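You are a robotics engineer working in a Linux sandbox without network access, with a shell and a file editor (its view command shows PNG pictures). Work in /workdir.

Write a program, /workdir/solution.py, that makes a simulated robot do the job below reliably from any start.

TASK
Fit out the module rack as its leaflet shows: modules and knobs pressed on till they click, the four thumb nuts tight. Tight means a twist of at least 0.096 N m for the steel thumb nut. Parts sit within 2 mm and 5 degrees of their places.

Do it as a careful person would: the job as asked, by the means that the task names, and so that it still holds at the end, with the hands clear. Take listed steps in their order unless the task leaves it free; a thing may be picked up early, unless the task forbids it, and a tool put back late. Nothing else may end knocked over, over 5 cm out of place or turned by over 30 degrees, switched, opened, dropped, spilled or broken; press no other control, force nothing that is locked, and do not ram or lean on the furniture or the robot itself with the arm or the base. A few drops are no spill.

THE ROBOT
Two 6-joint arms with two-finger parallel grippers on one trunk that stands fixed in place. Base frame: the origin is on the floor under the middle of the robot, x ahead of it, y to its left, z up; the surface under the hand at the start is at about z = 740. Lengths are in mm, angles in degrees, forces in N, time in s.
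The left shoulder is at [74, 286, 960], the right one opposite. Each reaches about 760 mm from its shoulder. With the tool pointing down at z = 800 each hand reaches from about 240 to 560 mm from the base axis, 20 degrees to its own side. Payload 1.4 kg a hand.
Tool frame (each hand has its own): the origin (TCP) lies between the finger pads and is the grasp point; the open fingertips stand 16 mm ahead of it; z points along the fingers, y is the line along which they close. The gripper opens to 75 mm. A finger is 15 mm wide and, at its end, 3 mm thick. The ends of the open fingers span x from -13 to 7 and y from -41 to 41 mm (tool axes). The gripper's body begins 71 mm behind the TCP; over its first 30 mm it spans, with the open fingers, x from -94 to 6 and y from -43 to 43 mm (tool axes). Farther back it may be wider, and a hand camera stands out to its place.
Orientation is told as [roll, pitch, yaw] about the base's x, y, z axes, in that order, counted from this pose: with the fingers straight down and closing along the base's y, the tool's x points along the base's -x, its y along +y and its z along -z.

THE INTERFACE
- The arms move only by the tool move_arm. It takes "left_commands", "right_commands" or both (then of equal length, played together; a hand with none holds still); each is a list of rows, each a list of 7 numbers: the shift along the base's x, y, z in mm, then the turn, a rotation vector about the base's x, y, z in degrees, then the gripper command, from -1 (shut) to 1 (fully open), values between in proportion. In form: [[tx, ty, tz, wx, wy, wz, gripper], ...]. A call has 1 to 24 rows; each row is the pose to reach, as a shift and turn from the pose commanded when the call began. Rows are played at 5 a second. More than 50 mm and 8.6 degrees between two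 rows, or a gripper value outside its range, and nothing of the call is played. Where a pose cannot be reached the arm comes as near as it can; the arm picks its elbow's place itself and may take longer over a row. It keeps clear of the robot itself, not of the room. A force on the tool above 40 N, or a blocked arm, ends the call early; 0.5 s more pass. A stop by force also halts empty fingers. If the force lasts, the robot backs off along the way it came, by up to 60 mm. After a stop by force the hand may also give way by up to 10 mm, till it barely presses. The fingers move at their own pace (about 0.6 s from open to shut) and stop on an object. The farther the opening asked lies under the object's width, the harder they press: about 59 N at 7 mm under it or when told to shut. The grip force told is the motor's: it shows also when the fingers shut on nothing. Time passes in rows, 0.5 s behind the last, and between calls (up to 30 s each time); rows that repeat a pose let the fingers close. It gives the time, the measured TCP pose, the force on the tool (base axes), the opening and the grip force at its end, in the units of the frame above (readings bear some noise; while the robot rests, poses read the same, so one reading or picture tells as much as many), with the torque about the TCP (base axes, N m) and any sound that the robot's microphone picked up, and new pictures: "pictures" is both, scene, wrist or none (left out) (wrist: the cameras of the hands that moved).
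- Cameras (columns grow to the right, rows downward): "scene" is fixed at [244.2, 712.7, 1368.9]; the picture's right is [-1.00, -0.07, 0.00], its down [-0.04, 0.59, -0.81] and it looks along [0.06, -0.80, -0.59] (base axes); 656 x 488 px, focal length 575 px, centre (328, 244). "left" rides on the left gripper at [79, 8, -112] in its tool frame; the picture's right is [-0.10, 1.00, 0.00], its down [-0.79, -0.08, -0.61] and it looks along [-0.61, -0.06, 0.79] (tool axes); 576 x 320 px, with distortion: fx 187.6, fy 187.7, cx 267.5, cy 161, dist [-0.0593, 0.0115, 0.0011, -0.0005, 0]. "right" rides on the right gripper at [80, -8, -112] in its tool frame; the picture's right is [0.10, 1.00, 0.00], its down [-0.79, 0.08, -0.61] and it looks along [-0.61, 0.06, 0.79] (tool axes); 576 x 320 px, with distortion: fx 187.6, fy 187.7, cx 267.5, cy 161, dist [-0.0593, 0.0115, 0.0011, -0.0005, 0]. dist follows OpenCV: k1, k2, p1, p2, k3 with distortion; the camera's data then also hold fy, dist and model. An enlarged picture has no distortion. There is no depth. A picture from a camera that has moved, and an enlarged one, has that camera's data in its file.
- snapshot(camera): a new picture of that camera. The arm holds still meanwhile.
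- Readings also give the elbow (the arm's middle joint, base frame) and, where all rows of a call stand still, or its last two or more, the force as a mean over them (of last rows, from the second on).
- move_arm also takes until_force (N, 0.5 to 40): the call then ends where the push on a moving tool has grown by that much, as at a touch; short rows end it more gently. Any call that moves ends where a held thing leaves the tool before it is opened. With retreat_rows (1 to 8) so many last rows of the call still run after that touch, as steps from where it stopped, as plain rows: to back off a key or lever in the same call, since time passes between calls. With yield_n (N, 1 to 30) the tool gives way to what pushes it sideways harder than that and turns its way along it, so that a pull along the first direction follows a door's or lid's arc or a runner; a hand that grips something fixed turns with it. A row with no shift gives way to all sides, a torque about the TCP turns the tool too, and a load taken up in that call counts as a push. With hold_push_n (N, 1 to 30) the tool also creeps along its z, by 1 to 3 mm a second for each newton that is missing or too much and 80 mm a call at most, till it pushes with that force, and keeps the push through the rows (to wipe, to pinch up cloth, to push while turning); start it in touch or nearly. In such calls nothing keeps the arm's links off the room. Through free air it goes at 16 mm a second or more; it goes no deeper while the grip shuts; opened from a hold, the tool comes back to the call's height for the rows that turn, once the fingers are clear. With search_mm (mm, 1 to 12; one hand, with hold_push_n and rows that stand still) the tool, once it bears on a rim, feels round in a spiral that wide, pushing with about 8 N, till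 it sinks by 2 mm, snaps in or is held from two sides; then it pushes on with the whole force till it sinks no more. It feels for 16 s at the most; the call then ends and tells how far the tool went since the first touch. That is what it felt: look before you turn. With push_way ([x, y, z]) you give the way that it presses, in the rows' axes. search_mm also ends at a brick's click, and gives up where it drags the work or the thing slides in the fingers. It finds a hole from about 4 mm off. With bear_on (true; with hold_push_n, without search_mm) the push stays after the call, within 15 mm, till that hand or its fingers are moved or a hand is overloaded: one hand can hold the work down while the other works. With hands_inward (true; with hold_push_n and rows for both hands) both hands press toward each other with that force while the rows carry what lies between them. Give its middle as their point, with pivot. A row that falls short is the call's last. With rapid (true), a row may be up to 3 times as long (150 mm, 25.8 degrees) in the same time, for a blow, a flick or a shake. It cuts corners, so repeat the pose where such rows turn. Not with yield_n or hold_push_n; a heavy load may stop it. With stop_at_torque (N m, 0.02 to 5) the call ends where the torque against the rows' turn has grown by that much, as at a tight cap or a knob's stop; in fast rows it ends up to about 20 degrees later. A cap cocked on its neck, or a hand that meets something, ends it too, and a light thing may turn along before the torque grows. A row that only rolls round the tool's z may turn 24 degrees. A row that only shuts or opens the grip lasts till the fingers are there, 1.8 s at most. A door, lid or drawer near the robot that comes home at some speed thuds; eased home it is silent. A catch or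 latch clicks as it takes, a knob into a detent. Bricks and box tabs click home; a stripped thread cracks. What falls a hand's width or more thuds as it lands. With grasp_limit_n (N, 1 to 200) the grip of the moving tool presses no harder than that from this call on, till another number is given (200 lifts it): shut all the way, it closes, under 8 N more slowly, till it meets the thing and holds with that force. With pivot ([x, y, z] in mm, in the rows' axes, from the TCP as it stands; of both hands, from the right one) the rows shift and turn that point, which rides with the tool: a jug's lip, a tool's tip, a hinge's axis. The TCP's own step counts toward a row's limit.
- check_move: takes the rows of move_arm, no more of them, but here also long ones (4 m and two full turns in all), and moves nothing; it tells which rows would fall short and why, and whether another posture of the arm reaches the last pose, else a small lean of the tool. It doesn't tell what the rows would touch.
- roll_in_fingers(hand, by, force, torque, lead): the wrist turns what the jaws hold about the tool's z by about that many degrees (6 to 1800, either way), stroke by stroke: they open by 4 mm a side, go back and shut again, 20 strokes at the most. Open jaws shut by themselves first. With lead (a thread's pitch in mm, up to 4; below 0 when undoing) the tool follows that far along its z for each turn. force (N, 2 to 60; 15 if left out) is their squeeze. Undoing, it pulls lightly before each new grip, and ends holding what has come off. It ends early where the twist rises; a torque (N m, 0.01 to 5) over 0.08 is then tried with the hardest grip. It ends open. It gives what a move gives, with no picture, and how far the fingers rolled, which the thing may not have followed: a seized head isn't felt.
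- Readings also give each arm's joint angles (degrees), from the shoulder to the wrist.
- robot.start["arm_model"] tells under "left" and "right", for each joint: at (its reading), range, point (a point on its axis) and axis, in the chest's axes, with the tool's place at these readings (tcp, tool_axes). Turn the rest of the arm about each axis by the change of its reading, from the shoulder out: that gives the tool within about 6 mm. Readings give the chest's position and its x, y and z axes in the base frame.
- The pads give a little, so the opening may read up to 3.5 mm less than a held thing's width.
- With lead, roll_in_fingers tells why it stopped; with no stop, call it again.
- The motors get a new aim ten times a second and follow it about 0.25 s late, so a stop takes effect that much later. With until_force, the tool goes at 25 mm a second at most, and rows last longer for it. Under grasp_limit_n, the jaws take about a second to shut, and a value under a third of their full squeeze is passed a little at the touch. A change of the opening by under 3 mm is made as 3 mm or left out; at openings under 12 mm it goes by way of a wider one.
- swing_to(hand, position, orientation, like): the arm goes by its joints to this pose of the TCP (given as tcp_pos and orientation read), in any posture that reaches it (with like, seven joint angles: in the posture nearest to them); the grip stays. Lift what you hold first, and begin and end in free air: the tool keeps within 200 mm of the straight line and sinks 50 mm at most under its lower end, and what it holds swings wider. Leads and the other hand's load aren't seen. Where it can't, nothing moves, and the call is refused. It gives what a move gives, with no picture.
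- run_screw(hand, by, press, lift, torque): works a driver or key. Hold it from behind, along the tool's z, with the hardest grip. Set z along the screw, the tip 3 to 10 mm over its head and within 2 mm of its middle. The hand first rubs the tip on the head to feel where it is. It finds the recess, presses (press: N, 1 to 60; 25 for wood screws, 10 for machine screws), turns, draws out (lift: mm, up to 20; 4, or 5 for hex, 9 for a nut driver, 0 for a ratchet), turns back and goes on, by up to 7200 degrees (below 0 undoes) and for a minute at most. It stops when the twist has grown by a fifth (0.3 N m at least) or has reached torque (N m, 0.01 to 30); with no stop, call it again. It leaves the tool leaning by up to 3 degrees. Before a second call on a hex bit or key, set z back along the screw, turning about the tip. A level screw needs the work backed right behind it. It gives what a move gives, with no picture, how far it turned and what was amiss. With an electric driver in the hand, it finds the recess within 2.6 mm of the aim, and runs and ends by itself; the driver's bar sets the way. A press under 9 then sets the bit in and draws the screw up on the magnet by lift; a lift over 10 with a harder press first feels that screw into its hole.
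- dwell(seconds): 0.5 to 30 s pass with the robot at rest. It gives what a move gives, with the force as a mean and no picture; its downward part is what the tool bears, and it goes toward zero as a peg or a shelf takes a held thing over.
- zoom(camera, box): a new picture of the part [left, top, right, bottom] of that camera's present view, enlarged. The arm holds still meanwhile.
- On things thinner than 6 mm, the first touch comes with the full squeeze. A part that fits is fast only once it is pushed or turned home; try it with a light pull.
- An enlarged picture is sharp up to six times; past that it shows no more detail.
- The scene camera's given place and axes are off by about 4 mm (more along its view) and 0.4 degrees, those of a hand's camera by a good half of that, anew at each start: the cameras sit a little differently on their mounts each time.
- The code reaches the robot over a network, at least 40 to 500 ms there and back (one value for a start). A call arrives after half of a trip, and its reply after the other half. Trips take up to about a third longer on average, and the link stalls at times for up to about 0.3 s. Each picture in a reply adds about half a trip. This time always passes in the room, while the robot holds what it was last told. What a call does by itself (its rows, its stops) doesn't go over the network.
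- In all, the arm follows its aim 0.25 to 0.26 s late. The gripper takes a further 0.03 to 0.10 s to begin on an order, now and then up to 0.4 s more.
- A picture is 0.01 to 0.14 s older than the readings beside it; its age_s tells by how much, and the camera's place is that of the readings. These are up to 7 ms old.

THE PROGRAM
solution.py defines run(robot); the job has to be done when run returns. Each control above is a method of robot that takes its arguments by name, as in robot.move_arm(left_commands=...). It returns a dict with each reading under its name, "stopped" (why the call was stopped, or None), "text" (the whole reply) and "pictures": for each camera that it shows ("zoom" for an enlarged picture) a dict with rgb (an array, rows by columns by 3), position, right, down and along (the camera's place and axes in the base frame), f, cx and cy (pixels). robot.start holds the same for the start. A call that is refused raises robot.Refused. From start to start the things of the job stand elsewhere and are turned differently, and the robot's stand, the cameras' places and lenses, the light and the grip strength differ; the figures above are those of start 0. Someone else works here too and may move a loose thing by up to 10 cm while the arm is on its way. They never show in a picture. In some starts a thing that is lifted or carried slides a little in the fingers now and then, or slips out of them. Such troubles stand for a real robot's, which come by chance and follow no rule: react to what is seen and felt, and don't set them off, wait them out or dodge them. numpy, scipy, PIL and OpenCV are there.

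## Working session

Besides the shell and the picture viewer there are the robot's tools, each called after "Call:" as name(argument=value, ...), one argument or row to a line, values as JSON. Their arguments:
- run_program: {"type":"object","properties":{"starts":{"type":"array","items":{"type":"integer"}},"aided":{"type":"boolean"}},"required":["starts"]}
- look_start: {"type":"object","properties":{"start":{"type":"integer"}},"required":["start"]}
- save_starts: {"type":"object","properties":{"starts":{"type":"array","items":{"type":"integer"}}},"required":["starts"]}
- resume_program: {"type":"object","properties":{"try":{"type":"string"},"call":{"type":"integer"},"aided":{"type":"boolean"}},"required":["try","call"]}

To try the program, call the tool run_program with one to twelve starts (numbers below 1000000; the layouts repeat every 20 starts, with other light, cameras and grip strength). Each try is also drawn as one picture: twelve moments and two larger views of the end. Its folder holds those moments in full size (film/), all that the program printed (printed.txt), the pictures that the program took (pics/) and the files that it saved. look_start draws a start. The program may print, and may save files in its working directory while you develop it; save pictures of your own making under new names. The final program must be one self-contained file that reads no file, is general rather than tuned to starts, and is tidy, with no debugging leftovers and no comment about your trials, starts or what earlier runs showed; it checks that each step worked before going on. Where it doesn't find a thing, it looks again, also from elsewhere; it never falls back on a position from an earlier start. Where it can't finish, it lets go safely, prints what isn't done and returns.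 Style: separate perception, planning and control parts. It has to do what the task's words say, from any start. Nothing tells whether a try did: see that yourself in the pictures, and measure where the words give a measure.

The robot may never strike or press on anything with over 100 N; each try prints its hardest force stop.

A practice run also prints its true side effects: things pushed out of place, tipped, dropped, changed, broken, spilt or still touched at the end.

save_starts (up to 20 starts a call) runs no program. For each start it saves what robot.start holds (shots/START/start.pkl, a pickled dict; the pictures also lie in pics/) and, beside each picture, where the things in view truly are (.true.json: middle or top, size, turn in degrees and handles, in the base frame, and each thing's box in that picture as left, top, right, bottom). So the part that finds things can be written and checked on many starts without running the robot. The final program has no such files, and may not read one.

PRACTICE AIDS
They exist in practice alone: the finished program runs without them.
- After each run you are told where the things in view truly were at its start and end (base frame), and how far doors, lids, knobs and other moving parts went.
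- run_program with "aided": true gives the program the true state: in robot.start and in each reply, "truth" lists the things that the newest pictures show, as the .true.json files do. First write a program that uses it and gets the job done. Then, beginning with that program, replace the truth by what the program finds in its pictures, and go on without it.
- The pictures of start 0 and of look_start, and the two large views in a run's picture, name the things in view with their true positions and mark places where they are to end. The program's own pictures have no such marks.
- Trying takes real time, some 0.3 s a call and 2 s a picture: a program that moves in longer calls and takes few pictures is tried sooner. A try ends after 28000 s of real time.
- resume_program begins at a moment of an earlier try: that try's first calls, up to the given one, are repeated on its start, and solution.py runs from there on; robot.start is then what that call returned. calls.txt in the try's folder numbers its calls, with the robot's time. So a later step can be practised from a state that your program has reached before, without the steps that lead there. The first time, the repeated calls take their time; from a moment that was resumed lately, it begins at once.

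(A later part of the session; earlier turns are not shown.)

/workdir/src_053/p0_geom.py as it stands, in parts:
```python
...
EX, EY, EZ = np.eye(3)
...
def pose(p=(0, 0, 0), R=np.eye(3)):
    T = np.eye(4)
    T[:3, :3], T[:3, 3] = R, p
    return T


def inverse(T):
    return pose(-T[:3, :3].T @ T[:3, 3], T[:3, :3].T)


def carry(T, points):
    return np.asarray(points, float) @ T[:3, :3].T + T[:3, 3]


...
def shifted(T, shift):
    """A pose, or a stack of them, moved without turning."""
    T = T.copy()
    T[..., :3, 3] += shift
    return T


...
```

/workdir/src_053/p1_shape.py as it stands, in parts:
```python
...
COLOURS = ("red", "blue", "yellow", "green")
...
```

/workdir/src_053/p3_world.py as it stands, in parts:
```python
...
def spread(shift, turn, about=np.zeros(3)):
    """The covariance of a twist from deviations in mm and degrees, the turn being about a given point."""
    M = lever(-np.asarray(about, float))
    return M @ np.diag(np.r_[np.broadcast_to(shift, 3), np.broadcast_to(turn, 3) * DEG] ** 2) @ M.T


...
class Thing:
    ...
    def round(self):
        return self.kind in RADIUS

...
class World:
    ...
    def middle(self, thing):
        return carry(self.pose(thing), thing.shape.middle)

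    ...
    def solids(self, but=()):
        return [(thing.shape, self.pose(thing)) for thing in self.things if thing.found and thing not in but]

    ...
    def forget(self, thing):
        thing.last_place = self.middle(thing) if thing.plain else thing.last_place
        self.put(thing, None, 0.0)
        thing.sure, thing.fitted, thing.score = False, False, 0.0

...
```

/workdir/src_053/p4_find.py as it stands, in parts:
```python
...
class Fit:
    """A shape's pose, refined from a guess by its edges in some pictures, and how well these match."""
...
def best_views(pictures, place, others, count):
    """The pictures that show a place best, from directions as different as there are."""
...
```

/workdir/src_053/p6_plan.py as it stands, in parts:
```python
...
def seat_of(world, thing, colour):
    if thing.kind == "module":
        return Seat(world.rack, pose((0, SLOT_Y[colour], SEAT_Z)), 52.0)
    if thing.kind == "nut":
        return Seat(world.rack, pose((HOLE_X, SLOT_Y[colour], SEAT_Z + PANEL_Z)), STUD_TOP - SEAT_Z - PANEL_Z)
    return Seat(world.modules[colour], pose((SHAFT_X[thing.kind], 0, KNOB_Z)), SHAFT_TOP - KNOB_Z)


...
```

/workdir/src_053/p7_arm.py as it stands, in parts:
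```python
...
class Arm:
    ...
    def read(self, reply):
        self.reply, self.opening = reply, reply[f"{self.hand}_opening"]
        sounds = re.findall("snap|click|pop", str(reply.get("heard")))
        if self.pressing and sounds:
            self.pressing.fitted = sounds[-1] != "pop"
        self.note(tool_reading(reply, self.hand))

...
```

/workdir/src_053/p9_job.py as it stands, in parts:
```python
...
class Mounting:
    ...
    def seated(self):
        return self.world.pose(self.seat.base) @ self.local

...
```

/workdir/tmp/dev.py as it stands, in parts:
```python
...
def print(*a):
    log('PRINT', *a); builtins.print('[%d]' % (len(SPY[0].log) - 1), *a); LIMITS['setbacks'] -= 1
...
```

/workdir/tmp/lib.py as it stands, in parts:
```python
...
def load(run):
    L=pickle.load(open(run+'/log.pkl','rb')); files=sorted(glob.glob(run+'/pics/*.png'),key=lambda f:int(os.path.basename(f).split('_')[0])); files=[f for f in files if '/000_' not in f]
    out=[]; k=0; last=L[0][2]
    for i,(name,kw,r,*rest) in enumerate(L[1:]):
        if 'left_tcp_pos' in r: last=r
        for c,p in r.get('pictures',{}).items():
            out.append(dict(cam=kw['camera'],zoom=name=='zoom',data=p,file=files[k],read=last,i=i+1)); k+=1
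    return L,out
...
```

```bash
cd /workdir; cat src/p9_job.py
```

```text
# ======================================================================================================
# Control: handling the parts
# ======================================================================================================

def closeness(thing):
    """How many times a picture of a thing between the fingers is enlarged."""
    return 4 if thing.round else 2


def squared_up(thing, grasp):
    """The pose in the tool of a thing that the pads have just centred and squared up."""
    planned, now = grasp.held[:3, :3], thing.local[:3, :3]
    swing = rotvec(turn_onto(planned[:, 2], now[:, 2]) if thing.round else now @ planned.T)[1]
    return pose(carry(thing.local, grasp.centre) * [1, 0, 1], rot(swing * EY) @ planned) @ pose(-grasp.centre)


class Handler:
    """Takes loose parts up and sets them down."""

    LIGHT_GRIP = 12.0       # N; a hard squeeze would shoot a round part out from between the fingertips

    def __init__(self, world, scout):
        self.world, self.scout = world, scout
        self.grasp, self.origin = None, None        # how the last part was taken up, and from which pose

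    def pick(self, thing, grasp):
        """Takes a part up in a pinch, which squares it up between the pads."""
        world, arm = self.world, self.reach_for(thing, grasp)
        self.close_on(arm, thing, grasp, 3.5, Arm.FULL_GRIP)
        local = squared_up(thing, grasp)
        world.put(thing, local, spread((1.0, 0.4, 0.8), (0.7, 1.5, 0.7), local[:3, :3] @ grasp.centre), arm.hand)
        self.scout.look(arm, world.middle(thing), closeness(thing))
        self.lift(arm, thing)
        self.check_hold(arm, thing)
        return arm

    def snatch(self, thing, grasp):
        """Brings a part to a free place in a grip that holds by friction alone."""
        arm = self.reach_for(thing, grasp)
        self.close_on(arm, thing, grasp, grasp.width / 2, self.LIGHT_GRIP if thing.round else Arm.FULL_GRIP)
        self.world.loosen(thing, 1.5, 5)
        self.scout.track(arm, thing, self.world.middle(thing), closeness(thing))
        self.lift(arm, thing)
        self.empty_hands()

    def reach_for(self, thing, grasp):
        """Brings the open fingers down round a part."""
        world, scout = self.world, self.scout
        on_thing = inverse(world.pose(thing)) @ grasp.tool

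        def tool(height=0.0):
            return raised(world.pose(thing) @ on_thing, height)

        thing.misses.append(grasp.tool)
        arm = scout.use(grasp.hand)
        arm.rise()
        arm.open_to(grasp.opening)
        arm.travel(arm.above(tool()))
        scout.confirm(arm, thing, 3 if thing.round else 2)
        arm.go(tool(HOVER))
        scout.confirm(arm, thing, closeness(thing))
        arm.settle(tool(HOVER), 2.0, 1)
        scout.album, aim = [], np.zeros(3)
        for rise in (HOVER, 10, 10, 10):
            arm.dip(shifted(tool(), aim), rise, 1.0)
            miss = (arm.pose - tool())[:3, 3]
            if miss[2] > 15:
                thing.sure = False
                raise Setback(f"something keeps the fingers from the {thing}")
            if np.linalg.norm(miss[:2]) < 2.8 and -3 < miss[2] < 1.8:
                break
            aim = np.clip(aim - 0.7 * miss, -3, 3)
        return arm

    def close_on(self, arm, thing, grasp, leeway, force):
        world = self.world
        self.grasp, self.origin = grasp, world.pose(thing)
        arm.work_fingers(0.0, 5 if force == Arm.FULL_GRIP else 9, force)
        if abs(arm.opening - grasp.width) > leeway:
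            thing.sure = False
            arm.work_fingers(grasp.opening)
            raise Setback(f"the fingers did not close on the {thing} as planned")
        thing.misses, thing.fallen = thing.misses[:-1], False
        world.hand_over(thing, arm.hand)

    def lift(self, arm, thing):
        """Takes the hand up. A small thing on the rack that holds it back is no loose part, and is let go."""
        start, top, place = arm.pose, arm.above(arm.pose), self.world.middle(thing)
        arm.rise()
        if thing.round and self.world.over_rack(place) and (top - arm.pose)[2, 3] > 10:
            arm.go(start, free=False)
            arm.work_fingers(self.grasp.opening)
            self.scout.refute(thing, place)
            raise Setback(f"the {thing} does not come away")

    def check_hold(self, arm, thing, point=None, times=None):
        """Looks at a held thing, and at what lies round a point; it has to sit in the fingers much as planned."""
        if arm.opening < self.grasp.width / 2:
            raise Setback(f"the {thing} has slipped out")
        self.scout.track(arm, thing, self.world.middle(thing) if point is None else point, times or closeness(thing))
        planned, now = self.grasp.held, thing.local
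        turn = angle_between(planned[:3, 2], now[:3, 2]) if thing.round else np.linalg.norm(twist_to(planned, now)[3:])
        slide = np.linalg.norm(carry(now, self.grasp.centre) - carry(planned, self.grasp.centre))
        if turn > 12 * DEG or slide > 10 or thing.doubts > 1:
            raise Setback(f"the {thing} has shifted in the fingers")

    def set_down(self, arm, thing, target):
        world = self.world

        def tool(height=0.0):
            return shifted(target, height * EZ) @ inverse(thing.local)

        arm.travel(arm.above(tool()))
        self.scout.track(arm, thing, (world.middle(thing) + target[:3, 3]) / 2, 2)
        arm.go(tool(16))
        self.scout.track(arm, thing, world.middle(thing), closeness(thing))
        for depth in (3.0, 6.0):
            arm.dip(tool(), 10, depth)
            if (arm.pose - tool())[2, 3] < 2.0:
                break
        arm.ease()
        arm.work_fingers(arm.opening + RELEASE[False])
        world.hand_over(thing, None)
        thing.sure, self.scout.refuted = False, []
        arm.rise()

    def draw_rack(self, hand, tool, length):
        """Pinches the rack and slides it so far toward the robot."""
        world, arm, rack = self.world, self.scout.use(hand), self.world.rack
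        on_rack = inverse(world.pose(rack)) @ tool
        arm.rise()
        arm.open_to(DRAWING_OPENING)
        arm.travel(arm.above(tool))
        self.scout.look(arm, world.middle(rack), 2)
        arm.go(shifted(world.pose(rack) @ on_rack, HOVER * EZ))
        arm.settle(world.pose(rack) @ on_rack, 2.0, 2)
        arm.work_fingers(0.0, 5)
        start, arm.pressing = arm.pose, None if world.modules[DRAWN_BY].loose else world.modules[DRAWN_BY]
        try:
            arm.drag(-world.site[:3, 0], length)
            arm.ease()
        finally:
            arm.work_fingers(DRAWING_OPENING)
            rack.local, arm.pressing = shifted(rack.local, (arm.pose - start)[:3, 3] * [1, 1, 0]), None
            world.loosen(rack, (5, 5, 0), (0, 0, 3))
            self.scout.album = []
            self.scout.calibrate(hand, 2)

    def empty_hands(self):
        """Lets go of what is not to be lifted, takes the hands up, and sets down what they still hold."""
        world = self.world
        for hand, arm in self.scout.arms.items():
            thing = world.held(hand)
            if arm.grip == -1 and not thing:
                arm.work_fingers(arm.opening + RELEASE[True])
            arm.rise()
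            if thing and arm.opening < self.grasp.width / 2:
                self.scout.note_fall(thing)
            elif thing:
                self.scout.track(arm, thing, world.middle(thing), closeness(thing))
                planner, grasp = Planner(world, thing, None, hand), self.grasp._replace(held=thing.local)
                move = planner.aside([grasp]) or planner.as_taken(grasp, self.origin[:3, :3])
                self.set_down(arm, thing, move.target if move else self.origin)


class HoleOdds:
    """Where a hole may lie round the place at which it is seen, given the landings that missed it."""

    GRID = level_shifts(3.5, 0.35)[:, :2]
    CAPTURE, SCATTER = 0.7, 0.7

    def __init__(self):
        squares = (self.GRID ** 2).sum(1)
        self.odds = np.exp(-0.5 * squares / 0.7 ** 2) + 0.07 * np.exp(-0.5 * squares / 1.8 ** 2)

    def missed(self, landing):
        self.odds *= 1 - 0.7 * np.exp(-(np.linalg.norm(self.GRID - landing, axis=1) / self.CAPTURE) ** 4)

    def best_aim(self):
        squares = ((self.GRID[:, None] - self.GRID) ** 2).sum(2)
        return self.GRID[(np.exp(-0.5 * squares / self.SCATTER ** 2) @ self.odds).argmax()]


class Mounting:
    """Puts one held part on its seat. The arm is too coarse to hit it at once, so it taps till the part sinks in."""

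    RISE, DEPTH, TAPS = 6.0, 7.0, 45

    def __init__(self, handler, arm, thing, seat, target):
        self.handler, self.world, self.arm, self.thing, self.seat = handler, handler.world, arm, thing, seat
        turn = self.world.pose(seat.base)[:3, :3].T @ target[:3, :3]
        self.local = seat.local @ pose(R=rots(2, np.arctan2(turn[1, 0], turn[0, 0]) * thing.round))

    def seated(self):
        return self.world.pose(self.seat.base) @ self.local

    def tool(self, height, offset=(0.0, 0.0)):
        """The pose of the tool that holds the part so high over its seat, and so far beside it."""
        return shifted(self.seated(), (*offset, height)) @ inverse(self.thing.local)

    def gap(self):
        return (self.world.pose(self.thing) - self.seated())[:3, 3]

    def look(self, times=None):
        mouth = self.seated()[:3, 3] + self.seat.entry * EZ
        self.handler.check_hold(self.arm, self.thing, (mouth + self.world.middle(self.thing)) / 2, times)
        if self.seat.base.doubts > 1:
            raise Setback(f"the {self.seat.base} is not where it was last seen")

    def press(self, height, *forces):
        self.arm.press(self.tool(height), self.seated()[:3, 3] + height * EZ, *forces)

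    def carry_out(self):
        """Leaves the part on its seat, pressed home unless it is a nut."""
        arm, thing, entry = self.arm, self.thing, self.seat.entry
        arm.travel(arm.above(self.tool(entry)))
        self.look(2)
        arm.go(self.tool(entry + 14))
        self.look()
        arm.go(self.tool(entry + self.RISE))
        self.look()
        arm.pressing = None if thing.kind == "nut" else thing
        try:
            self.tap_in()
        except Setback:
            if not thing.fitted:
                raise
        if arm.pressing:
            push_till_click(arm, self.tool(0.0), self.seated()[:3, 3])
        if thing in self.world.knobs and not thing.fitted:
            self.look()
            if not self.on_shaft(entry):
                raise Setback(f"the {thing} is not on its shaft")
        height = max(self.gap()[2], 0.0)
        self.world.put(thing, shifted(self.local, height * EZ), spread((0.3, 0.3, 1.5), 0.2), self.seat.base)
        arm.work_fingers(arm.opening + RELEASE[True])

    def find_level(self):
        """The height at which a round part stands on its shaft or stud, felt by setting it down beside the hole."""
        entry, beside = self.seat.entry, 3.5 * unit(self.arm.pose[:2, 1])
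        for offset in (beside, -beside, 1.5 * beside):
            self.arm.dip(self.tool(entry, offset), self.RISE, self.DEPTH)
            aside, sunk = np.linalg.norm(self.gap()[:2]), entry - self.gap()[2]
            if self.thing.kind != "nut" and sunk > 2.5 and aside < 5 and self.goes_on(entry):
                break
            if (2.5 if sunk > 2 else 1.8) < aside < 7:
                self.world.felt(self.thing, self.seat.base, self.gap()[2] - entry + 0.3)
                return self.look_again(self.gap()[2])
            if sunk > 2:
                self.arm.go(self.tool(entry + self.RISE, self.gap()[:2]))
        return entry

    def look_again(self, level):
        """Lifts the part off a level for another look; returns that level as it is then reckoned."""
        self.arm.go(self.tool(level + self.RISE))
        before = self.gap()[2]
        self.look()
        change = self.gap()[2] - before
        return level + change if abs(change) < 1.5 else level

    def tap_in(self):
        arm, thing = self.arm, self.thing
        levels = [self.find_level() if thing.round else self.seat.entry]
        hole, drift = HoleOdds(), np.zeros(2)
        for tap in range(1, self.TAPS + 1):
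            if self.on_shaft(self.seat.entry):
                return
            aim, level = hole.best_aim(), np.median(levels[-3:])
            arm.dip(self.tool(level, aim - drift), self.RISE, self.DEPTH if thing.round else 18.0)
            landing, height = self.gap()[:2], self.gap()[2]
            if level - height > (1.5 if thing.round else 6.0) and self.goes_on(level):
                return
            hole.missed(landing)
            drift = np.clip(drift + max(1 / (tap + 1), 0.25) * (landing - aim), -4, 4)
            if not thing.round:
                self.look_again(level)
            elif height > level + 3 or tap % 14 == 0:
                self.look_again(max(height, level))
                levels = [self.find_level()]
            elif tap % 7 == 0:
                levels = [self.look_again(level)]
            elif height > level - 1.5:
                levels.append(height)
        raise Setback(f"the {thing} does not find its seat")

    def goes_on(self, level):
        """Whether the part, having sunk a little, goes on down under a light push."""
        if self.thing.kind == "module":
            self.arm.go(self.tool(4.0), 6.0, free=False)
            self.press(4.0, 4.0)
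            return self.gap()[2] < 7.5
        if self.thing.kind != "nut":
            self.press(level - self.seat.entry + 3.0, 3.0)
            return self.on_shaft(level)
        if level - self.gap()[2] < 2.5:
            self.press(level - 3.5, 3.0)
        if level - self.gap()[2] < 2.5:
            return False
        with contextlib.suppress(Setback):      # a turned nut is let go: it may have caught, and would lift the rack
            self.start_thread()
        return True

    def on_shaft(self, level):
        """Whether the part is a knob that has clicked, or is far below the level of its shaft's top."""
        return self.thing in self.world.knobs and (self.thing.fitted or level - self.gap()[2] > 5.5)

    def start_thread(self):
        """Turns a nut that has sunk on its stud, pushing lightly, as far as the hand can."""
        arm, world = self.arm, self.world
        centre, start = pose(world.pose(self.thing)[:3, 3]), self.tool(self.gap()[2], self.gap()[:2])
        tools = centre @ poses_of(0.0, rots(2, -np.arange(6, 151, 6) * DEG)) @ inverse(centre) @ start
        costs = crowded(effort(world, arm.hand, tools, 20), world, terrain_of(world), arm.hand, tools, STROKE_OPENING)
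        count = np.argmin(np.append(np.isfinite(costs), False))
        arm.follow([arm.joints_at(shifted(T, -5 * EZ)) for T in tools[:count]], free=False)
        arm.press(arm.pose, centre[:3, 3], 1.0)


def push_till_click(arm, tool, point):
    """Presses at a point of a part ever harder, taking the load off each time; only a click proves it fast."""
    with contextlib.suppress(Setback):          # an arm that stops has given all it can, and takes the load off itself
        for force in (14, 20, 26) if arm.pressing.round else (21, 26, 31):
            arm.press(tool, point, force, 0.0)
            if arm.pressing.fitted:
                break


class Finisher:
    """Checks the parts that sit on their seats, and pushes home those that have not clicked."""

    def __init__(self, world, scout):
        self.world, self.scout = world, scout

    def height(self, arm, thing, seat, times):
        """How high a part is seen to sit over its seat."""
        world = self.world
        world.loosen(thing, (0, 0, 0.6), 0)
        if self.scout.look(arm, world.middle(thing), times)[1].get(thing, 1.0) < Scout.LIKELY:
            thing.doubts += 1
        return thing.local[2, 3] - seat.local[2, 3]

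    def check_pinch(self, arm, thing, seat):
        """If the shut fingers do not hold the round part, they let go and it is looked for."""
        if abs(arm.opening - 2 * RADIUS[thing.kind]) > 3.5:
            arm.work_fingers(2 * RADIUS[thing.kind] + RELEASE[True])
            self.scout.recheck(thing, seat)
            raise Setback(f"the fingers did not close on the {thing} as planned")

    def inspect(self, arm, thing, seat):
        """Takes the hand off a part that it has put on, and sees if that is there; a click counts if it sits low."""
        arm.go(shifted(arm.pose, 24 * EZ), 7.0)
        self.world.loosen(self.world.rack, (0.5, 0.5, 0), (0, 0, 0.2))
        arm.pressing = None
        if self.height(arm, thing, seat, closeness(thing)) > 3:
            thing.fitted = False
        if thing.doubts and not thing.fitted:
            self.scout.recheck(thing, seat)

    def push(self, thing, seat):
        """Pushes a part home: a knob in a fresh pinch, which keeps it from tipping; a module with shut fingertips."""
        world = self.world
        if thing.round:
            point, pads, opening = 10 * EZ, GRIP_POINT, 2 * RADIUS[thing.kind] + RELEASE[True]
        else:
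            point, pads, opening = np.array([HANDLE_X, 0.0, thing.shape.high[2]]), FINGERTIP_Z * EZ, 0.0
        plan = plan_push(world, thing, point, pads, opening)
        if plan is None:
            raise Setback(f"no finger gets at the {thing}")
        arm, on_thing = self.scout.use(plan[0]), inverse(world.pose(thing)) @ plan[1]
        thing.misses.append(plan[1])
        arm.rise()
        arm.open_to(opening)
        arm.travel(arm.above(plan[1]))
        for times in (2, closeness(thing)):
            self.height(arm, thing, seat, times)
            arm.settle(raised(world.pose(thing) @ on_thing, 18), 1.5, 2)
        arm.pressing = thing
        arm.dip(world.pose(thing) @ on_thing, 18, 1.0 if thing.round else 4.0)
        arm.work_fingers(0.0, 5)
        if thing.round:
            self.check_pinch(arm, thing, seat)
        push_till_click(arm, arm.pose, carry(arm.pose, pads))
        arm.work_fingers(max(opening, LOOKING_WIDTH))
        self.inspect(arm, thing, seat)


class Tightening:
    """Turns a nut that sits on its stud, stroke by stroke, till it is tight."""

    GRIP = 30.0             # N, while the nut runs freely
    TWIST = 0.18            # N m, at which the last stroke ends

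    def __init__(self, finisher, nut, seat):
        self.finisher, self.world, self.nut, self.seat = finisher, finisher.world, nut, seat
        plan = plan_strokes(self.world, nut, seat)
        if plan is None:
            raise Setback("no hand can turn the thumb nut")
        self.arm, self.on_seat = finisher.scout.use(plan[0]), inverse(self.world.pose(seat.base) @ seat.local) @ plan[1]

    def tools(self, lift=0.0):
        """The tool poses of a stroke round the nut at its present height."""
        centre = self.world.pose(self.nut)[:3, 3] + lift * EZ
        return pose(centre, self.world.pose(self.seat.base)[:3, :3]) @ self.on_seat

    def approach(self):
        arm = self.arm
        arm.rise()
        arm.open_to(STROKE_OPENING)
        arm.travel(arm.above(self.tools()[0]))
        arm.go(self.tools(20)[0])
        self.finisher.height(arm, self.nut, self.seat, 4)
        arm.settle(self.tools(20)[0], 2.0, 1)
        arm.go(self.tools()[0], 5.0)

    def height(self):
        """Brings the open fingers round the nut, and sees how far it still has to go."""
        self.arm.settle(self.tools()[0], 3.0, 2)
        height = self.finisher.height(self.arm, self.nut, self.seat, 5)
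        if self.nut.doubts > 3:
            self.finisher.scout.recheck(self.nut, self.seat)
            raise Setback("the thumb nut was not to be made out on its stud")
        return height

    def turn(self, push, rows, **options):
        """Shuts the fingers and turns through one stroke, in so many rows for each of its steps."""
        arm = self.arm
        aside = pose((np.clip((inverse(self.tools()[0]) @ arm.pose)[0, 3], -3, 3), 0, 0))
        path = [arm.joints_at(T @ aside) for T in self.tools(-push)]
        arm.open_to(0.0)
        arm.follow([q for a, b in zip(path, path[1:]) for q in np.linspace(a, b, rows + 1)[1:]], 5, False, **options)

    def turn_back(self):
        self.finisher.check_pinch(self.arm, self.nut, self.seat)
        self.arm.open_to(STROKE_OPENING)
        self.arm.follow([self.arm.joints_at(T) for T in self.tools()[::-1]], 3, grasp_limit_n=Arm.FULL_GRIP, rapid=True)

    def run_down(self):
        """Turns the nut in quick strokes till it has come down on its panel, or sinks no more."""
        heights, window = [self.height()], 1 + 42 // (len(self.on_seat) - 1)
        while heights[-1] > 0.3 and (len(heights) <= window or heights[-1 - window] - heights[-1] > 0.5):
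            self.turn(5.0 * (heights[-1] > 4), 1, grasp_limit_n=self.GRIP, rapid=True)
            self.turn_back()
            heights.append(self.height())

    def pull_tight(self):
        """Makes a slow stroke with the hardest grip; tells whether the full twist stopped it at once."""
        arm, start = self.arm, self.arm.pose
        try:
            self.turn(0.0, 3, grasp_limit_n=Arm.FULL_GRIP, stop_at_torque=self.TWIST)
        except Setback:
            tight = "torque" in str(arm.reply["stopped"]) and abs(twist_to(start, arm.pose)[5]) < 30 * DEG
            self.finisher.check_pinch(arm, self.nut, self.seat)
            arm.work_fingers(STROKE_OPENING)
            self.approach()
            return tight
        self.turn_back()
        return False

    def carry_out(self):
        """The nut counts as tight once it has withstood the full twist twice on end, down on its panel."""
        self.approach()
        self.run_down()
        withstood = 0
        for _ in range(7):
            withstood = withstood + 1 if self.pull_tight() else 0
            height = self.height()
            if withstood == 2:
                self.nut.fitted = height < 1.2
                return


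# ======================================================================================================
# The job
# ======================================================================================================

# The leaflet's steps; each names the parts that it puts on, by kind and by the colour of their module.
STEPS = [[("module", "red"), ("module", "blue")], [("module", "yellow"), ("module", "green")],
         *([(kind, colour) for colour in COLOURS] for kind in ("nut", "large", "small"))]


def attempt(action):
    """Tells whether an action went through without a setback."""
    try:
        action()
    except Setback as setback:
        print(f"Setback: {setback}.")
        return False
    return True


class Job:
    ROUNDS, TRIES = 2, 12

    def __init__(self, robot):
        start = robot.start
        self.world = World({hand: inverse(tool_reading(start, hand)) @ camera_pose(start["pictures"][hand])
                            for hand in HANDS})
        self.scout = Scout(self.world, {hand: Arm(robot, self.world, hand) for hand in HANDS})
        self.handler, self.finisher = Handler(self.world, self.scout), Finisher(self.world, self.scout)
        self.scene, self.done, self.gap_opened = start["pictures"]["scene"], set(), False

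    def carry_out(self):
        for action in (lambda: self.scout.prepare(self.scene), self.scout.take_stock):
            if not any(attempt(action) for _ in range(3)):
                return
        if any(cramped(self.world, thing) for thing in self.world.parts):
            self.open_gap()
        for step in STEPS:
            for _, item in itertools.product(range(self.ROUNDS), step):
                if item not in self.done and self.fit(*item):
                    self.done.add(item)
            if not self.done.issuperset(step):
                return

    def open_gap(self):
        """Makes room behind the rack: clears the board before it, and draws it forward."""
        world, handler, self.gap_opened = self.world, self.handler, True
        for thing in world.parts * 2:
            if before_rack(world, thing):
                attempt(lambda: self.put_aside(thing, carry(world.site, (-30, 0, 0)), 165))
                attempt(handler.empty_hands)
        for _ in range(3):
            plan, length = plan_drawing(world), RACK_SHIFT + (inverse(world.site) @ world.pose(world.rack))[0, 3]
            if plan and length > 9:
                attempt(lambda: handler.draw_rack(*plan, length))
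        if ("module", DRAWN_BY) in self.done and not self.fit("module", DRAWN_BY):      # a pull may unclick it
            self.done.remove(("module", DRAWN_BY))

    def candidates(self, kind, colour):
        world = self.world
        if kind != "nut":
            return [thing for thing in world.parts if (thing.kind, thing.colour) == (kind, colour)]
        return [nut for nut in world.nuts if nut.parent is not world.rack or abs(nut.local[1, 3] - SLOT_Y[colour]) < 10]

    def fit(self, kind, colour):
        """Works on one part till it is home; tells whether that succeeded."""
        def next_move():
            self.handler.empty_hands()
            if self.world.rack.doubts > 1:
                self.scout.regain_bearings()
            thing = self.scout.locate(self.candidates(kind, colour))
            self.advance(thing, seat_of(self.world, thing, colour))

        def home():
            return any(thing.fitted for thing in self.candidates(kind, colour))

        for _ in range(self.TRIES):
            if not home():
                attempt(next_move)
        return home()

    def advance(self, thing, seat):
        """Makes the next move with a part."""
        world, handler, finisher = self.world, self.handler, self.finisher
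        if thing.parent is seat.base:
            return Tightening(finisher, thing, seat).carry_out() if thing.kind == "nut" else finisher.push(thing, seat)
        move = Planner(world, thing, seat, self.scout.hand).next_move()
        if move is None:
            return self.make_room(thing, seat)
        snatch = plan_snatch(world, thing, move.grasp.cost)
        if snatch:
            handler.snatch(thing, snatch)
        elif move.final:
            arm = handler.pick(thing, move.grasp)
            Mounting(handler, arm, thing, seat, move.target).carry_out()
            finisher.inspect(arm, thing, seat)
        else:
            handler.set_down(handler.pick(thing, move.grasp), thing, move.target)

    def put_aside(self, thing, place, radius):
        """Moves a part to somewhere outside a circle; tells whether there was a way to."""
        keep_clear = Shape().cylinder(0, 0, radius, (0, 40), "any").done(30), pose((*place[:2], TABLE_Z))
        move = Planner(self.world, self.scout.locate([thing]), None, self.scout.hand, keep_clear=[keep_clear]).aside()
        if move:
            self.handler.set_down(self.handler.pick(thing, move.grasp), thing, move.target)
        return move is not None

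    def make_room(self, thing, seat):
        """For a part that no hand can pinch: moves a neighbour out of its way, snatches the part, or draws the rack."""
        world, place = self.world, self.world.middle(thing)
        neighbour = plan_clearing(world, thing, seat, self.scout.hand)
        if neighbour and self.put_aside(neighbour, place, 110):
            return
        snatch = plan_snatch(world, thing) if thing.found else None
        if snatch:
            self.handler.snatch(thing, snatch)
        elif cramped(world, thing) and not self.gap_opened:
            self.open_gap()
        else:
            self.scout.refute(thing, place)
            raise Setback(f"no hand can bring the {thing} to its place")

    def leave(self):
        """Lets go of everything, takes the hands away and tells what is not done."""
        for action in (self.handler.empty_hands, *(arm.park for arm in self.scout.arms.values())):
            attempt(action)
        missing = [f"{kind} ({colour})" for step in STEPS for kind, colour in step if (kind, colour) not in self.done]
        print(f"Not done: {', '.join(missing)}." if missing else "The rack is fitted out.")


def run(robot):
    job = Job(robot)
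    try:
        job.carry_out()
    finally:
        job.leave()
```

```bash
cd /workdir; sleep 100; cat tmp/r1.txt | tail -30; echo; cat tmp/r2.txt | tail -30; ls tmp/sp_* 2>/dev/null; pgrep -af replay2; grep -n "def seat_of" -A16 src/p*.py; grep -n "def floor" -A16 src/p*.py; grep -n "def over_rack" -A6 src/p*.py; grep -n "def forget" -A12 src/p*.py
```

```text
Setback: practice drop of the thumb nut.
saved 383 thumb nut True 2
Setback: practice drop of the thumb nut.
saved 379 thumb nut True 2

Setback: practice drop of the thumb nut.
saved 332 thumb nut True 2
tmp/sp_521_332.pkl
tmp/sp_523_383.pkl
tmp/sp_530_379.pkl
src/p6_plan.py:29:def seat_of(world, thing, colour):
src/p6_plan.py-30-    if thing.kind == "module":
src/p6_plan.py-31-        return Seat(world.rack, pose((0, SLOT_Y[colour], SEAT_Z)), 52.0)
src/p6_plan.py-32-    if thing.kind == "nut":
src/p6_plan.py-33-        return Seat(world.rack, pose((HOLE_X, SLOT_Y[colour], SEAT_Z + PANEL_Z)), STUD_TOP - SEAT_Z - PANEL_Z)
src/p6_plan.py-34-    return Seat(world.modules[colour], pose((SHAFT_X[thing.kind], 0, KNOB_Z)), SHAFT_TOP - KNOB_Z)
src/p6_plan.py-35-
src/p6_plan.py-36-
src/p6_plan.py-37-def pinches(thing):
src/p6_plan.py-38-    if thing.kind == "module":
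src/p6_plan.py-39-        handle = np.array([HANDLE_X, 0, PANEL_Z + 10])
src/p6_plan.py-40-        return [*(Pinch(handle, rots(2, k * np.pi / 2), (25.8, 7.8)[k % 2], 2.0 * (k % 2), [(-EZ, 8.7)])
src/p6_plan.py-41-                  for k in range(4)),
src/p6_plan.py-42-                *(Pinch(np.array([29, y, PANEL_Z / 2]), rots(0, k * np.pi / 2), PANEL_Z, 2 + abs(y) / 8, [])
src/p6_plan.py-43-                  for k in (-1, 1) for y in (-17, -8, 8, 17))]
src/p6_plan.py-44-    radius, height = RADIUS[thing.kind], HEIGHT[thing.kind]
src/p6_plan.py-45-    middle, off = (8.2, 2.5) if thing.kind == "nut" else (height / 2, 4.2)
src/p3_world.py:212:    def floor(self, point):
src/p3_world.py-213-        """The height of the table, the board or the seated modules' panels under a point."""
src/p3_world.py-214-        over_board = (np.abs(carry(inverse(self.pose(self.board)), point)[..., :2]) < BOARD_HALF).all(-1)
src/p3_world.py-215-        return np.select([self.over_rack(point), over_board], [BOARD_Z + SEAT_Z + PANEL_Z, BOARD_Z], TABLE_Z)
src/p3_world.py-216-
src/p3_world.py-217-    def arm_moved(self, hand, q):
src/p3_world.py-218-        """Notes a new reading. What the error model misses at one posture is forgotten on the way to the next."""
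src/p3_world.py-219-        step = q - self.joints.get(hand, q)
src/p3_world.py-220-        self.joints[hand] = q
src/p3_world.py-221-        play = np.maximum(-self.errors[hand].values[ArmErrors.PLAY], 0.05 * DEG)
src/p3_world.py-222-        self.sense[hand] = np.clip(self.sense[hand] + step / play, -1, 1)
src/p3_world.py-223-        kept = np.exp(-np.linalg.norm(step) / (40 * DEG))
src/p3_world.py-224-        rows = np.arange(len(self.P))[self.arm_slot[hand]][ArmErrors.SLACK]
src/p3_world.py-225-        self.errors[hand].values[ArmErrors.SLACK] *= kept
src/p3_world.py-226-        self.P[rows, :] *= kept
src/p3_world.py-227-        self.P[:, rows] *= kept
src/p3_world.py-228-        self.P[rows, rows] += (1 - kept ** 2) * ArmErrors.PRIOR[ArmErrors.SLACK] ** 2
src/p3_world.py:208:    def over_rack(self, point):
src/p3_world.py-209-        on_rack = carry(inverse(self.pose(self.rack)), point)
src/p3_world.py-210-        return (np.abs(on_rack[..., :2]) < RACK_HALF).all(-1) & (on_rack[..., 2] > SEAT_Z + PANEL_Z)
src/p3_world.py-211-
src/p3_world.py-212-    def floor(self, point):
src/p3_world.py-213-        """The height of the table, the board or the seated modules' panels under a point."""
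src/p3_world.py-214-        over_board = (np.abs(carry(inverse(self.pose(self.board)), point)[..., :2]) < BOARD_HALF).all(-1)
src/p3_world.py:183:    def forget(self, thing):
src/p3_world.py-184-        thing.last_place = self.middle(thing) if thing.plain else thing.last_place
src/p3_world.py-185-        self.put(thing, None, 0.0)
src/p3_world.py-186-        thing.sure, thing.fitted, thing.score = False, False, 0.0
src/p3_world.py-187-
src/p3_world.py-188-    def loosen(self, thing, shift, turn):
src/p3_world.py-189-        """Allows for a move of a thing, of so many mm and degrees along and about the room's axes."""
src/p3_world.py-190-        T, axes = self.pose(thing), both_axes(self.pose(thing.parent)[:3, :3])
src/p3_world.py-191-        self.P[thing.slot, thing.slot] += axes.T @ spread(shift, turn, T[:3, :3] @ thing.shape.middle) @ axes
src/p3_world.py-192-
src/p3_world.py-193-    def doubt_arm(self, hand):
src/p3_world.py-194-        self.P[self.arm_slot[hand], self.arm_slot[hand]] += np.diag((ArmErrors.PRIOR / 3) ** 2)
src/p3_world.py-195-
```

```bash
cd /workdir; cat > tmp/t_perch.py <<'EOF'
import sys,glob,pickle,time
for f in sorted(glob.glob(sys.argv[1]+'/p[0-9]*.py')): exec(compile(open(f).read(),f,'exec'))
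for fn in sys.argv[2:]:
    w,i,pics=pickle.load(open(fn,'rb')); thing=w.things[i]
    R=inverse(w.pose(w.rack))
    print(fn,thing,'found',thing.found,'at',carry(R,w.middle(thing)).round(1) if thing.found else None,'last',carry(R,thing.last_place).round(1),len(pics))
    if thing.found: print('   axis',(R@w.pose(thing))[:3,2].round(2),'score',round(thing.score,2))
    last=thing.last_place.copy(); w.forget(thing); thing.last_place=last
    pictures=[p for _,p in pics if p]
    for colour in COLOURS if thing.kind=='nut' else [thing.colour]:
        seat=seat_of(w,thing,colour); seated=w.pose(seat.base)@seat.local; others=w.solids([thing])
        views=best_views(pictures[:2],seated[:3,3]+10*EZ,others,2)
        if not views: continue
        t=time.time()
        fit=max((Fit(thing.shape,shifted(seated,h*EZ),spread((0.7,0.7,2),1),others,views) for h in np.arange(0,seat.entry+2,3)),key=lambda f:f.score)
        print('   seat',colour,'dist',np.linalg.norm((seated[:3,3]-last)[:2]).round(),'views',len(views),'score',round(fit.score,2),'height',round((fit.T-seated)[2,3],1),'entry',seat.entry,round(time.time()-t,1),'s')
    tiles=[cv2.resize(np.clip(p.image,0,255).astype(np.uint8),(576,320)) for p in pictures[:4]]
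    while len(tiles)%2: tiles.append(tiles[0]*0)
    cv2.imwrite(fn[:-4]+'.png',np.vstack([np.hstack(tiles[k:k+2]) for k in range(0,len(tiles),2)])[:,:,::-1])
EOF
export OPENBLAS_NUM_THREADS=1; python3 tmp/t_perch.py src tmp/sp_*.pkl; cat tmp/r1.txt tmp/r2.txt
```

```text
tmp/sp_521_332.pkl thumb nut found True at [-48.7  16.   74.7] last [-57.5  20.1  93.7] 2
   axis [ 0.83 -0.55 -0.  ] score 0.84
   seat red dist 43.0 views 2 score 0.69 height 0.3 entry 8.299999999999997 0.1 s
   seat blue dist 3.0 views 2 score 0.26 height 0.6 entry 8.299999999999997 0.1 s
   seat yellow dist 41.0 views 2 score 0.27 height 4.6 entry 8.299999999999997 0.1 s
   seat green dist 83.0 views 2 score 0.27 height -1.0 entry 8.299999999999997 0.2 s
tmp/sp_521_527.pkl yellow large knob found True at [-48.4 -37.2  74.4] last [-48.5 -36.6 110.1] 2
   axis [-0.01 -0.01  1.  ] score 0.84
   seat yellow dist 28.0 views 2 score 0.24 height 7.3 entry 11.700000000000003 0.1 s
tmp/sp_523_383.pkl thumb nut found True at [-59.8  22.6  72.2] last [-61.9  22.6  98.6] 2
   axis [0.01 0.   1.  ] score 0.53
   seat red dist 40.0 views 1 score 0.66 height 0.6 entry 8.299999999999997 0.1 s
   seat blue dist 3.0 views 2 score 0.75 height 6.5 entry 8.299999999999997 0.1 s
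   seat yellow dist 44.0 views 2 score 0.29 height -0.0 entry 8.299999999999997 0.1 s
   seat green dist 86.0 views 2 score 0.29 height 1.8 entry 8.299999999999997 0.1 s
tmp/sp_530_379.pkl thumb nut found True at [-50.7  -5.8  72.1] last [-58.1  20.3 105.2] 2
   axis [-0. -0. -1.] score 0.83
   seat red dist 43.0 views 2 score 0.75 height 0.2 entry 8.299999999999997 0.1 s
   seat blue dist 2.0 views 2 score 0.34 height -2.2 entry 8.299999999999997 0.1 s
   seat yellow dist 41.0 views 2 score 0.34 height 2.6 entry 8.299999999999997 0.1 s
   seat green dist 83.0 views 2 score 0.27 height 6.0 entry 8.299999999999997 0.1 s
Setback: practice drop of the thumb nut.
saved 383 thumb nut True 2
Setback: practice drop of the thumb nut.
saved 379 thumb nut True 2
Setback: practice drop of the yellow large knob.
saved 597 yellow large knob True 2
Setback: practice drop of the thumb nut.
saved 332 thumb nut True 2
Setback: practice drop of the yellow large knob.
saved 527 yellow large knob True 2
```

```bash
cd /workdir; sleep 120; cat tmp/r1.txt tmp/r2.txt; ls tmp/sp_*.pkl; sed -n 1,60p src/p3_world.py; sed -n 150,186p src/p3_world.py
```

```text
Setback: practice drop of the thumb nut.
saved 383 thumb nut True 2
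Setback: practice drop of the thumb nut.
saved 379 thumb nut True 2
Setback: practice drop of the yellow large knob.
saved 597 yellow large knob True 2
Setback: the red small knob is not as it was last seen.
Setback: practice drop of the red small knob.
saved 665 red small knob True 2
Setback: practice drop of the yellow small knob.
saved 771 yellow small knob False 12
Setback: the thumb nut is not as it was last seen.
Setback: practice drop of the thumb nut.
saved 349 thumb nut True 2
Setback: practice drop of the yellow large knob.
saved 533 yellow large knob True 2
Setback: practice drop of the red small knob.
saved 618 red small knob True 2
Setback: practice drop of the blue small knob.
saved 724 blue small knob True 2
Setback: practice drop of the thumb nut.
saved 332 thumb nut True 2
Setback: practice drop of the yellow large knob.
saved 527 yellow large knob True 2
Setback: practice drop of the red small knob.
Setback: practice drop of the blue small knob.
saved 639 blue small knob False 12
Setback: practice drop of the thumb nut.
saved 344 thumb nut False 12
tmp/sp_521_332.pkl
tmp/sp_521_527.pkl
tmp/sp_521_639.pkl
tmp/sp_522_344.pkl
tmp/sp_523_383.pkl
tmp/sp_529_349.pkl
tmp/sp_529_533.pkl
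tmp/sp_529_618.pkl
tmp/sp_529_724.pkl
tmp/sp_530_379.pkl
tmp/sp_530_597.pkl
tmp/sp_530_665.pkl
tmp/sp_530_771.pkl


# ======================================================================================================
# Perception: where the hands and the things truly are
# ======================================================================================================

POOR_MATCH = 0.3        # with fewer of its edges found, a thing is not where it is thought to be


def spread(shift, turn, about=np.zeros(3)):
    """The covariance of a twist from deviations in mm and degrees, the turn being about a given point."""
    M = lever(-np.asarray(about, float))
    return M @ np.diag(np.r_[np.broadcast_to(shift, 3), np.broadcast_to(turn, 3) * DEG] ** 2) @ M.T


def both_axes(R):
    return np.kron(np.eye(2), R)


class Thing:
    """A rigid thing. Its pose is kept relative to its parent: another thing, a hand's name, or None for the room."""

    def __init__(self, kind, colour, shape):
        self.kind, self.colour, self.shape = kind, colour, shape
        self.parent, self.local = None, None
        self.slot = None                # its place in the covariance
        self.sure = False               # whether it has been looked at closely where it lies
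        self.score = 0.0                # how well it matched when it was found
        self.doubts = 0                 # in how many pictures on end it has not matched
        self.last_place = None
        self.fitted = False             # whether it has clicked home, or has been turned tight
        self.fallen = False             # whether it has slipped out of the fingers and lies as it fell
        self.misses = []                # tool poses with which it could not be picked up or pushed home

    @property
    def found(self):
        return self.local is not None

    @property
    def plain(self):
        """Whether it has been found beyond doubt; shadows and print may pass for a nut."""
        return self.found and (self.sure or self.kind != "nut" or self.score > 0.73)

    @property
    def loose(self):
        return self.found and self.parent is None

    @property
    def round(self):
        return self.kind in RADIUS

    def __str__(self):
        noun = {"large": "large knob", "small": "small knob", "nut": "thumb nut"}.get(self.kind, self.kind)
        return f"{self.colour} {noun}" if self.colour else noun


class ArmErrors:
    """How a hand's true pose departs from what its motors read."""

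    OFFSET, STAND, FLEX, PLAY, SLACK, MOUNT = (slice(k, k + 6) for k in range(0, 36, 6))
        """The twist of a thing or a tool, in the room's axes, for a change in each of the filter's values."""
        rate = np.zeros((6, len(self.P)))
        if item in HANDS:
            rate[:, self.arm_slot[item]] = self.errors[item].rate(self.joints[item], self.sense[item])
        elif item is not None:
            R = self.pose(item.parent)[:3, :3]
            rate = lever(R @ item.local[:3, 3]) @ self.rate(item.parent)
            rate[:, item.slot] = both_axes(R)
        return rate

    def relative_rate(self, thing, base):
        return self.rate(thing) - lever((self.pose(thing) - self.pose(base))[:3, 3]) @ self.rate(base)

    def camera_rate(self, hand):
        R = self.pose(hand)[:3, :3]
        rate = lever(R @ self.mount(hand)[:3, 3]) @ self.rate(hand)
        rate[:, self.arm_slot[hand]][:, ArmErrors.MOUNT] = both_axes(R)
        return rate

    def put(self, thing, local, covariance, parent=None):
        """Starts the estimate of a thing afresh."""
        thing.parent, thing.local, thing.doubts = parent, local, 0
        self.P[thing.slot, :] = self.P[:, thing.slot] = 0
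        self.P[thing.slot, thing.slot] = covariance

    def hand_over(self, thing, parent):
        """Keeps a thing's pose relative to another parent from now on."""
        T, base = self.pose(thing), self.pose(parent)
        change = np.eye(len(self.P))
        change[thing.slot] = both_axes(base[:3, :3].T) @ self.relative_rate(thing, parent)
        self.P = change @ self.P @ change.T
        thing.parent, thing.local = parent, inverse(base) @ T

    def forget(self, thing):
        thing.last_place = self.middle(thing) if thing.plain else thing.last_place
        self.put(thing, None, 0.0)
        thing.sure, thing.fitted, thing.score = False, False, 0.0
```

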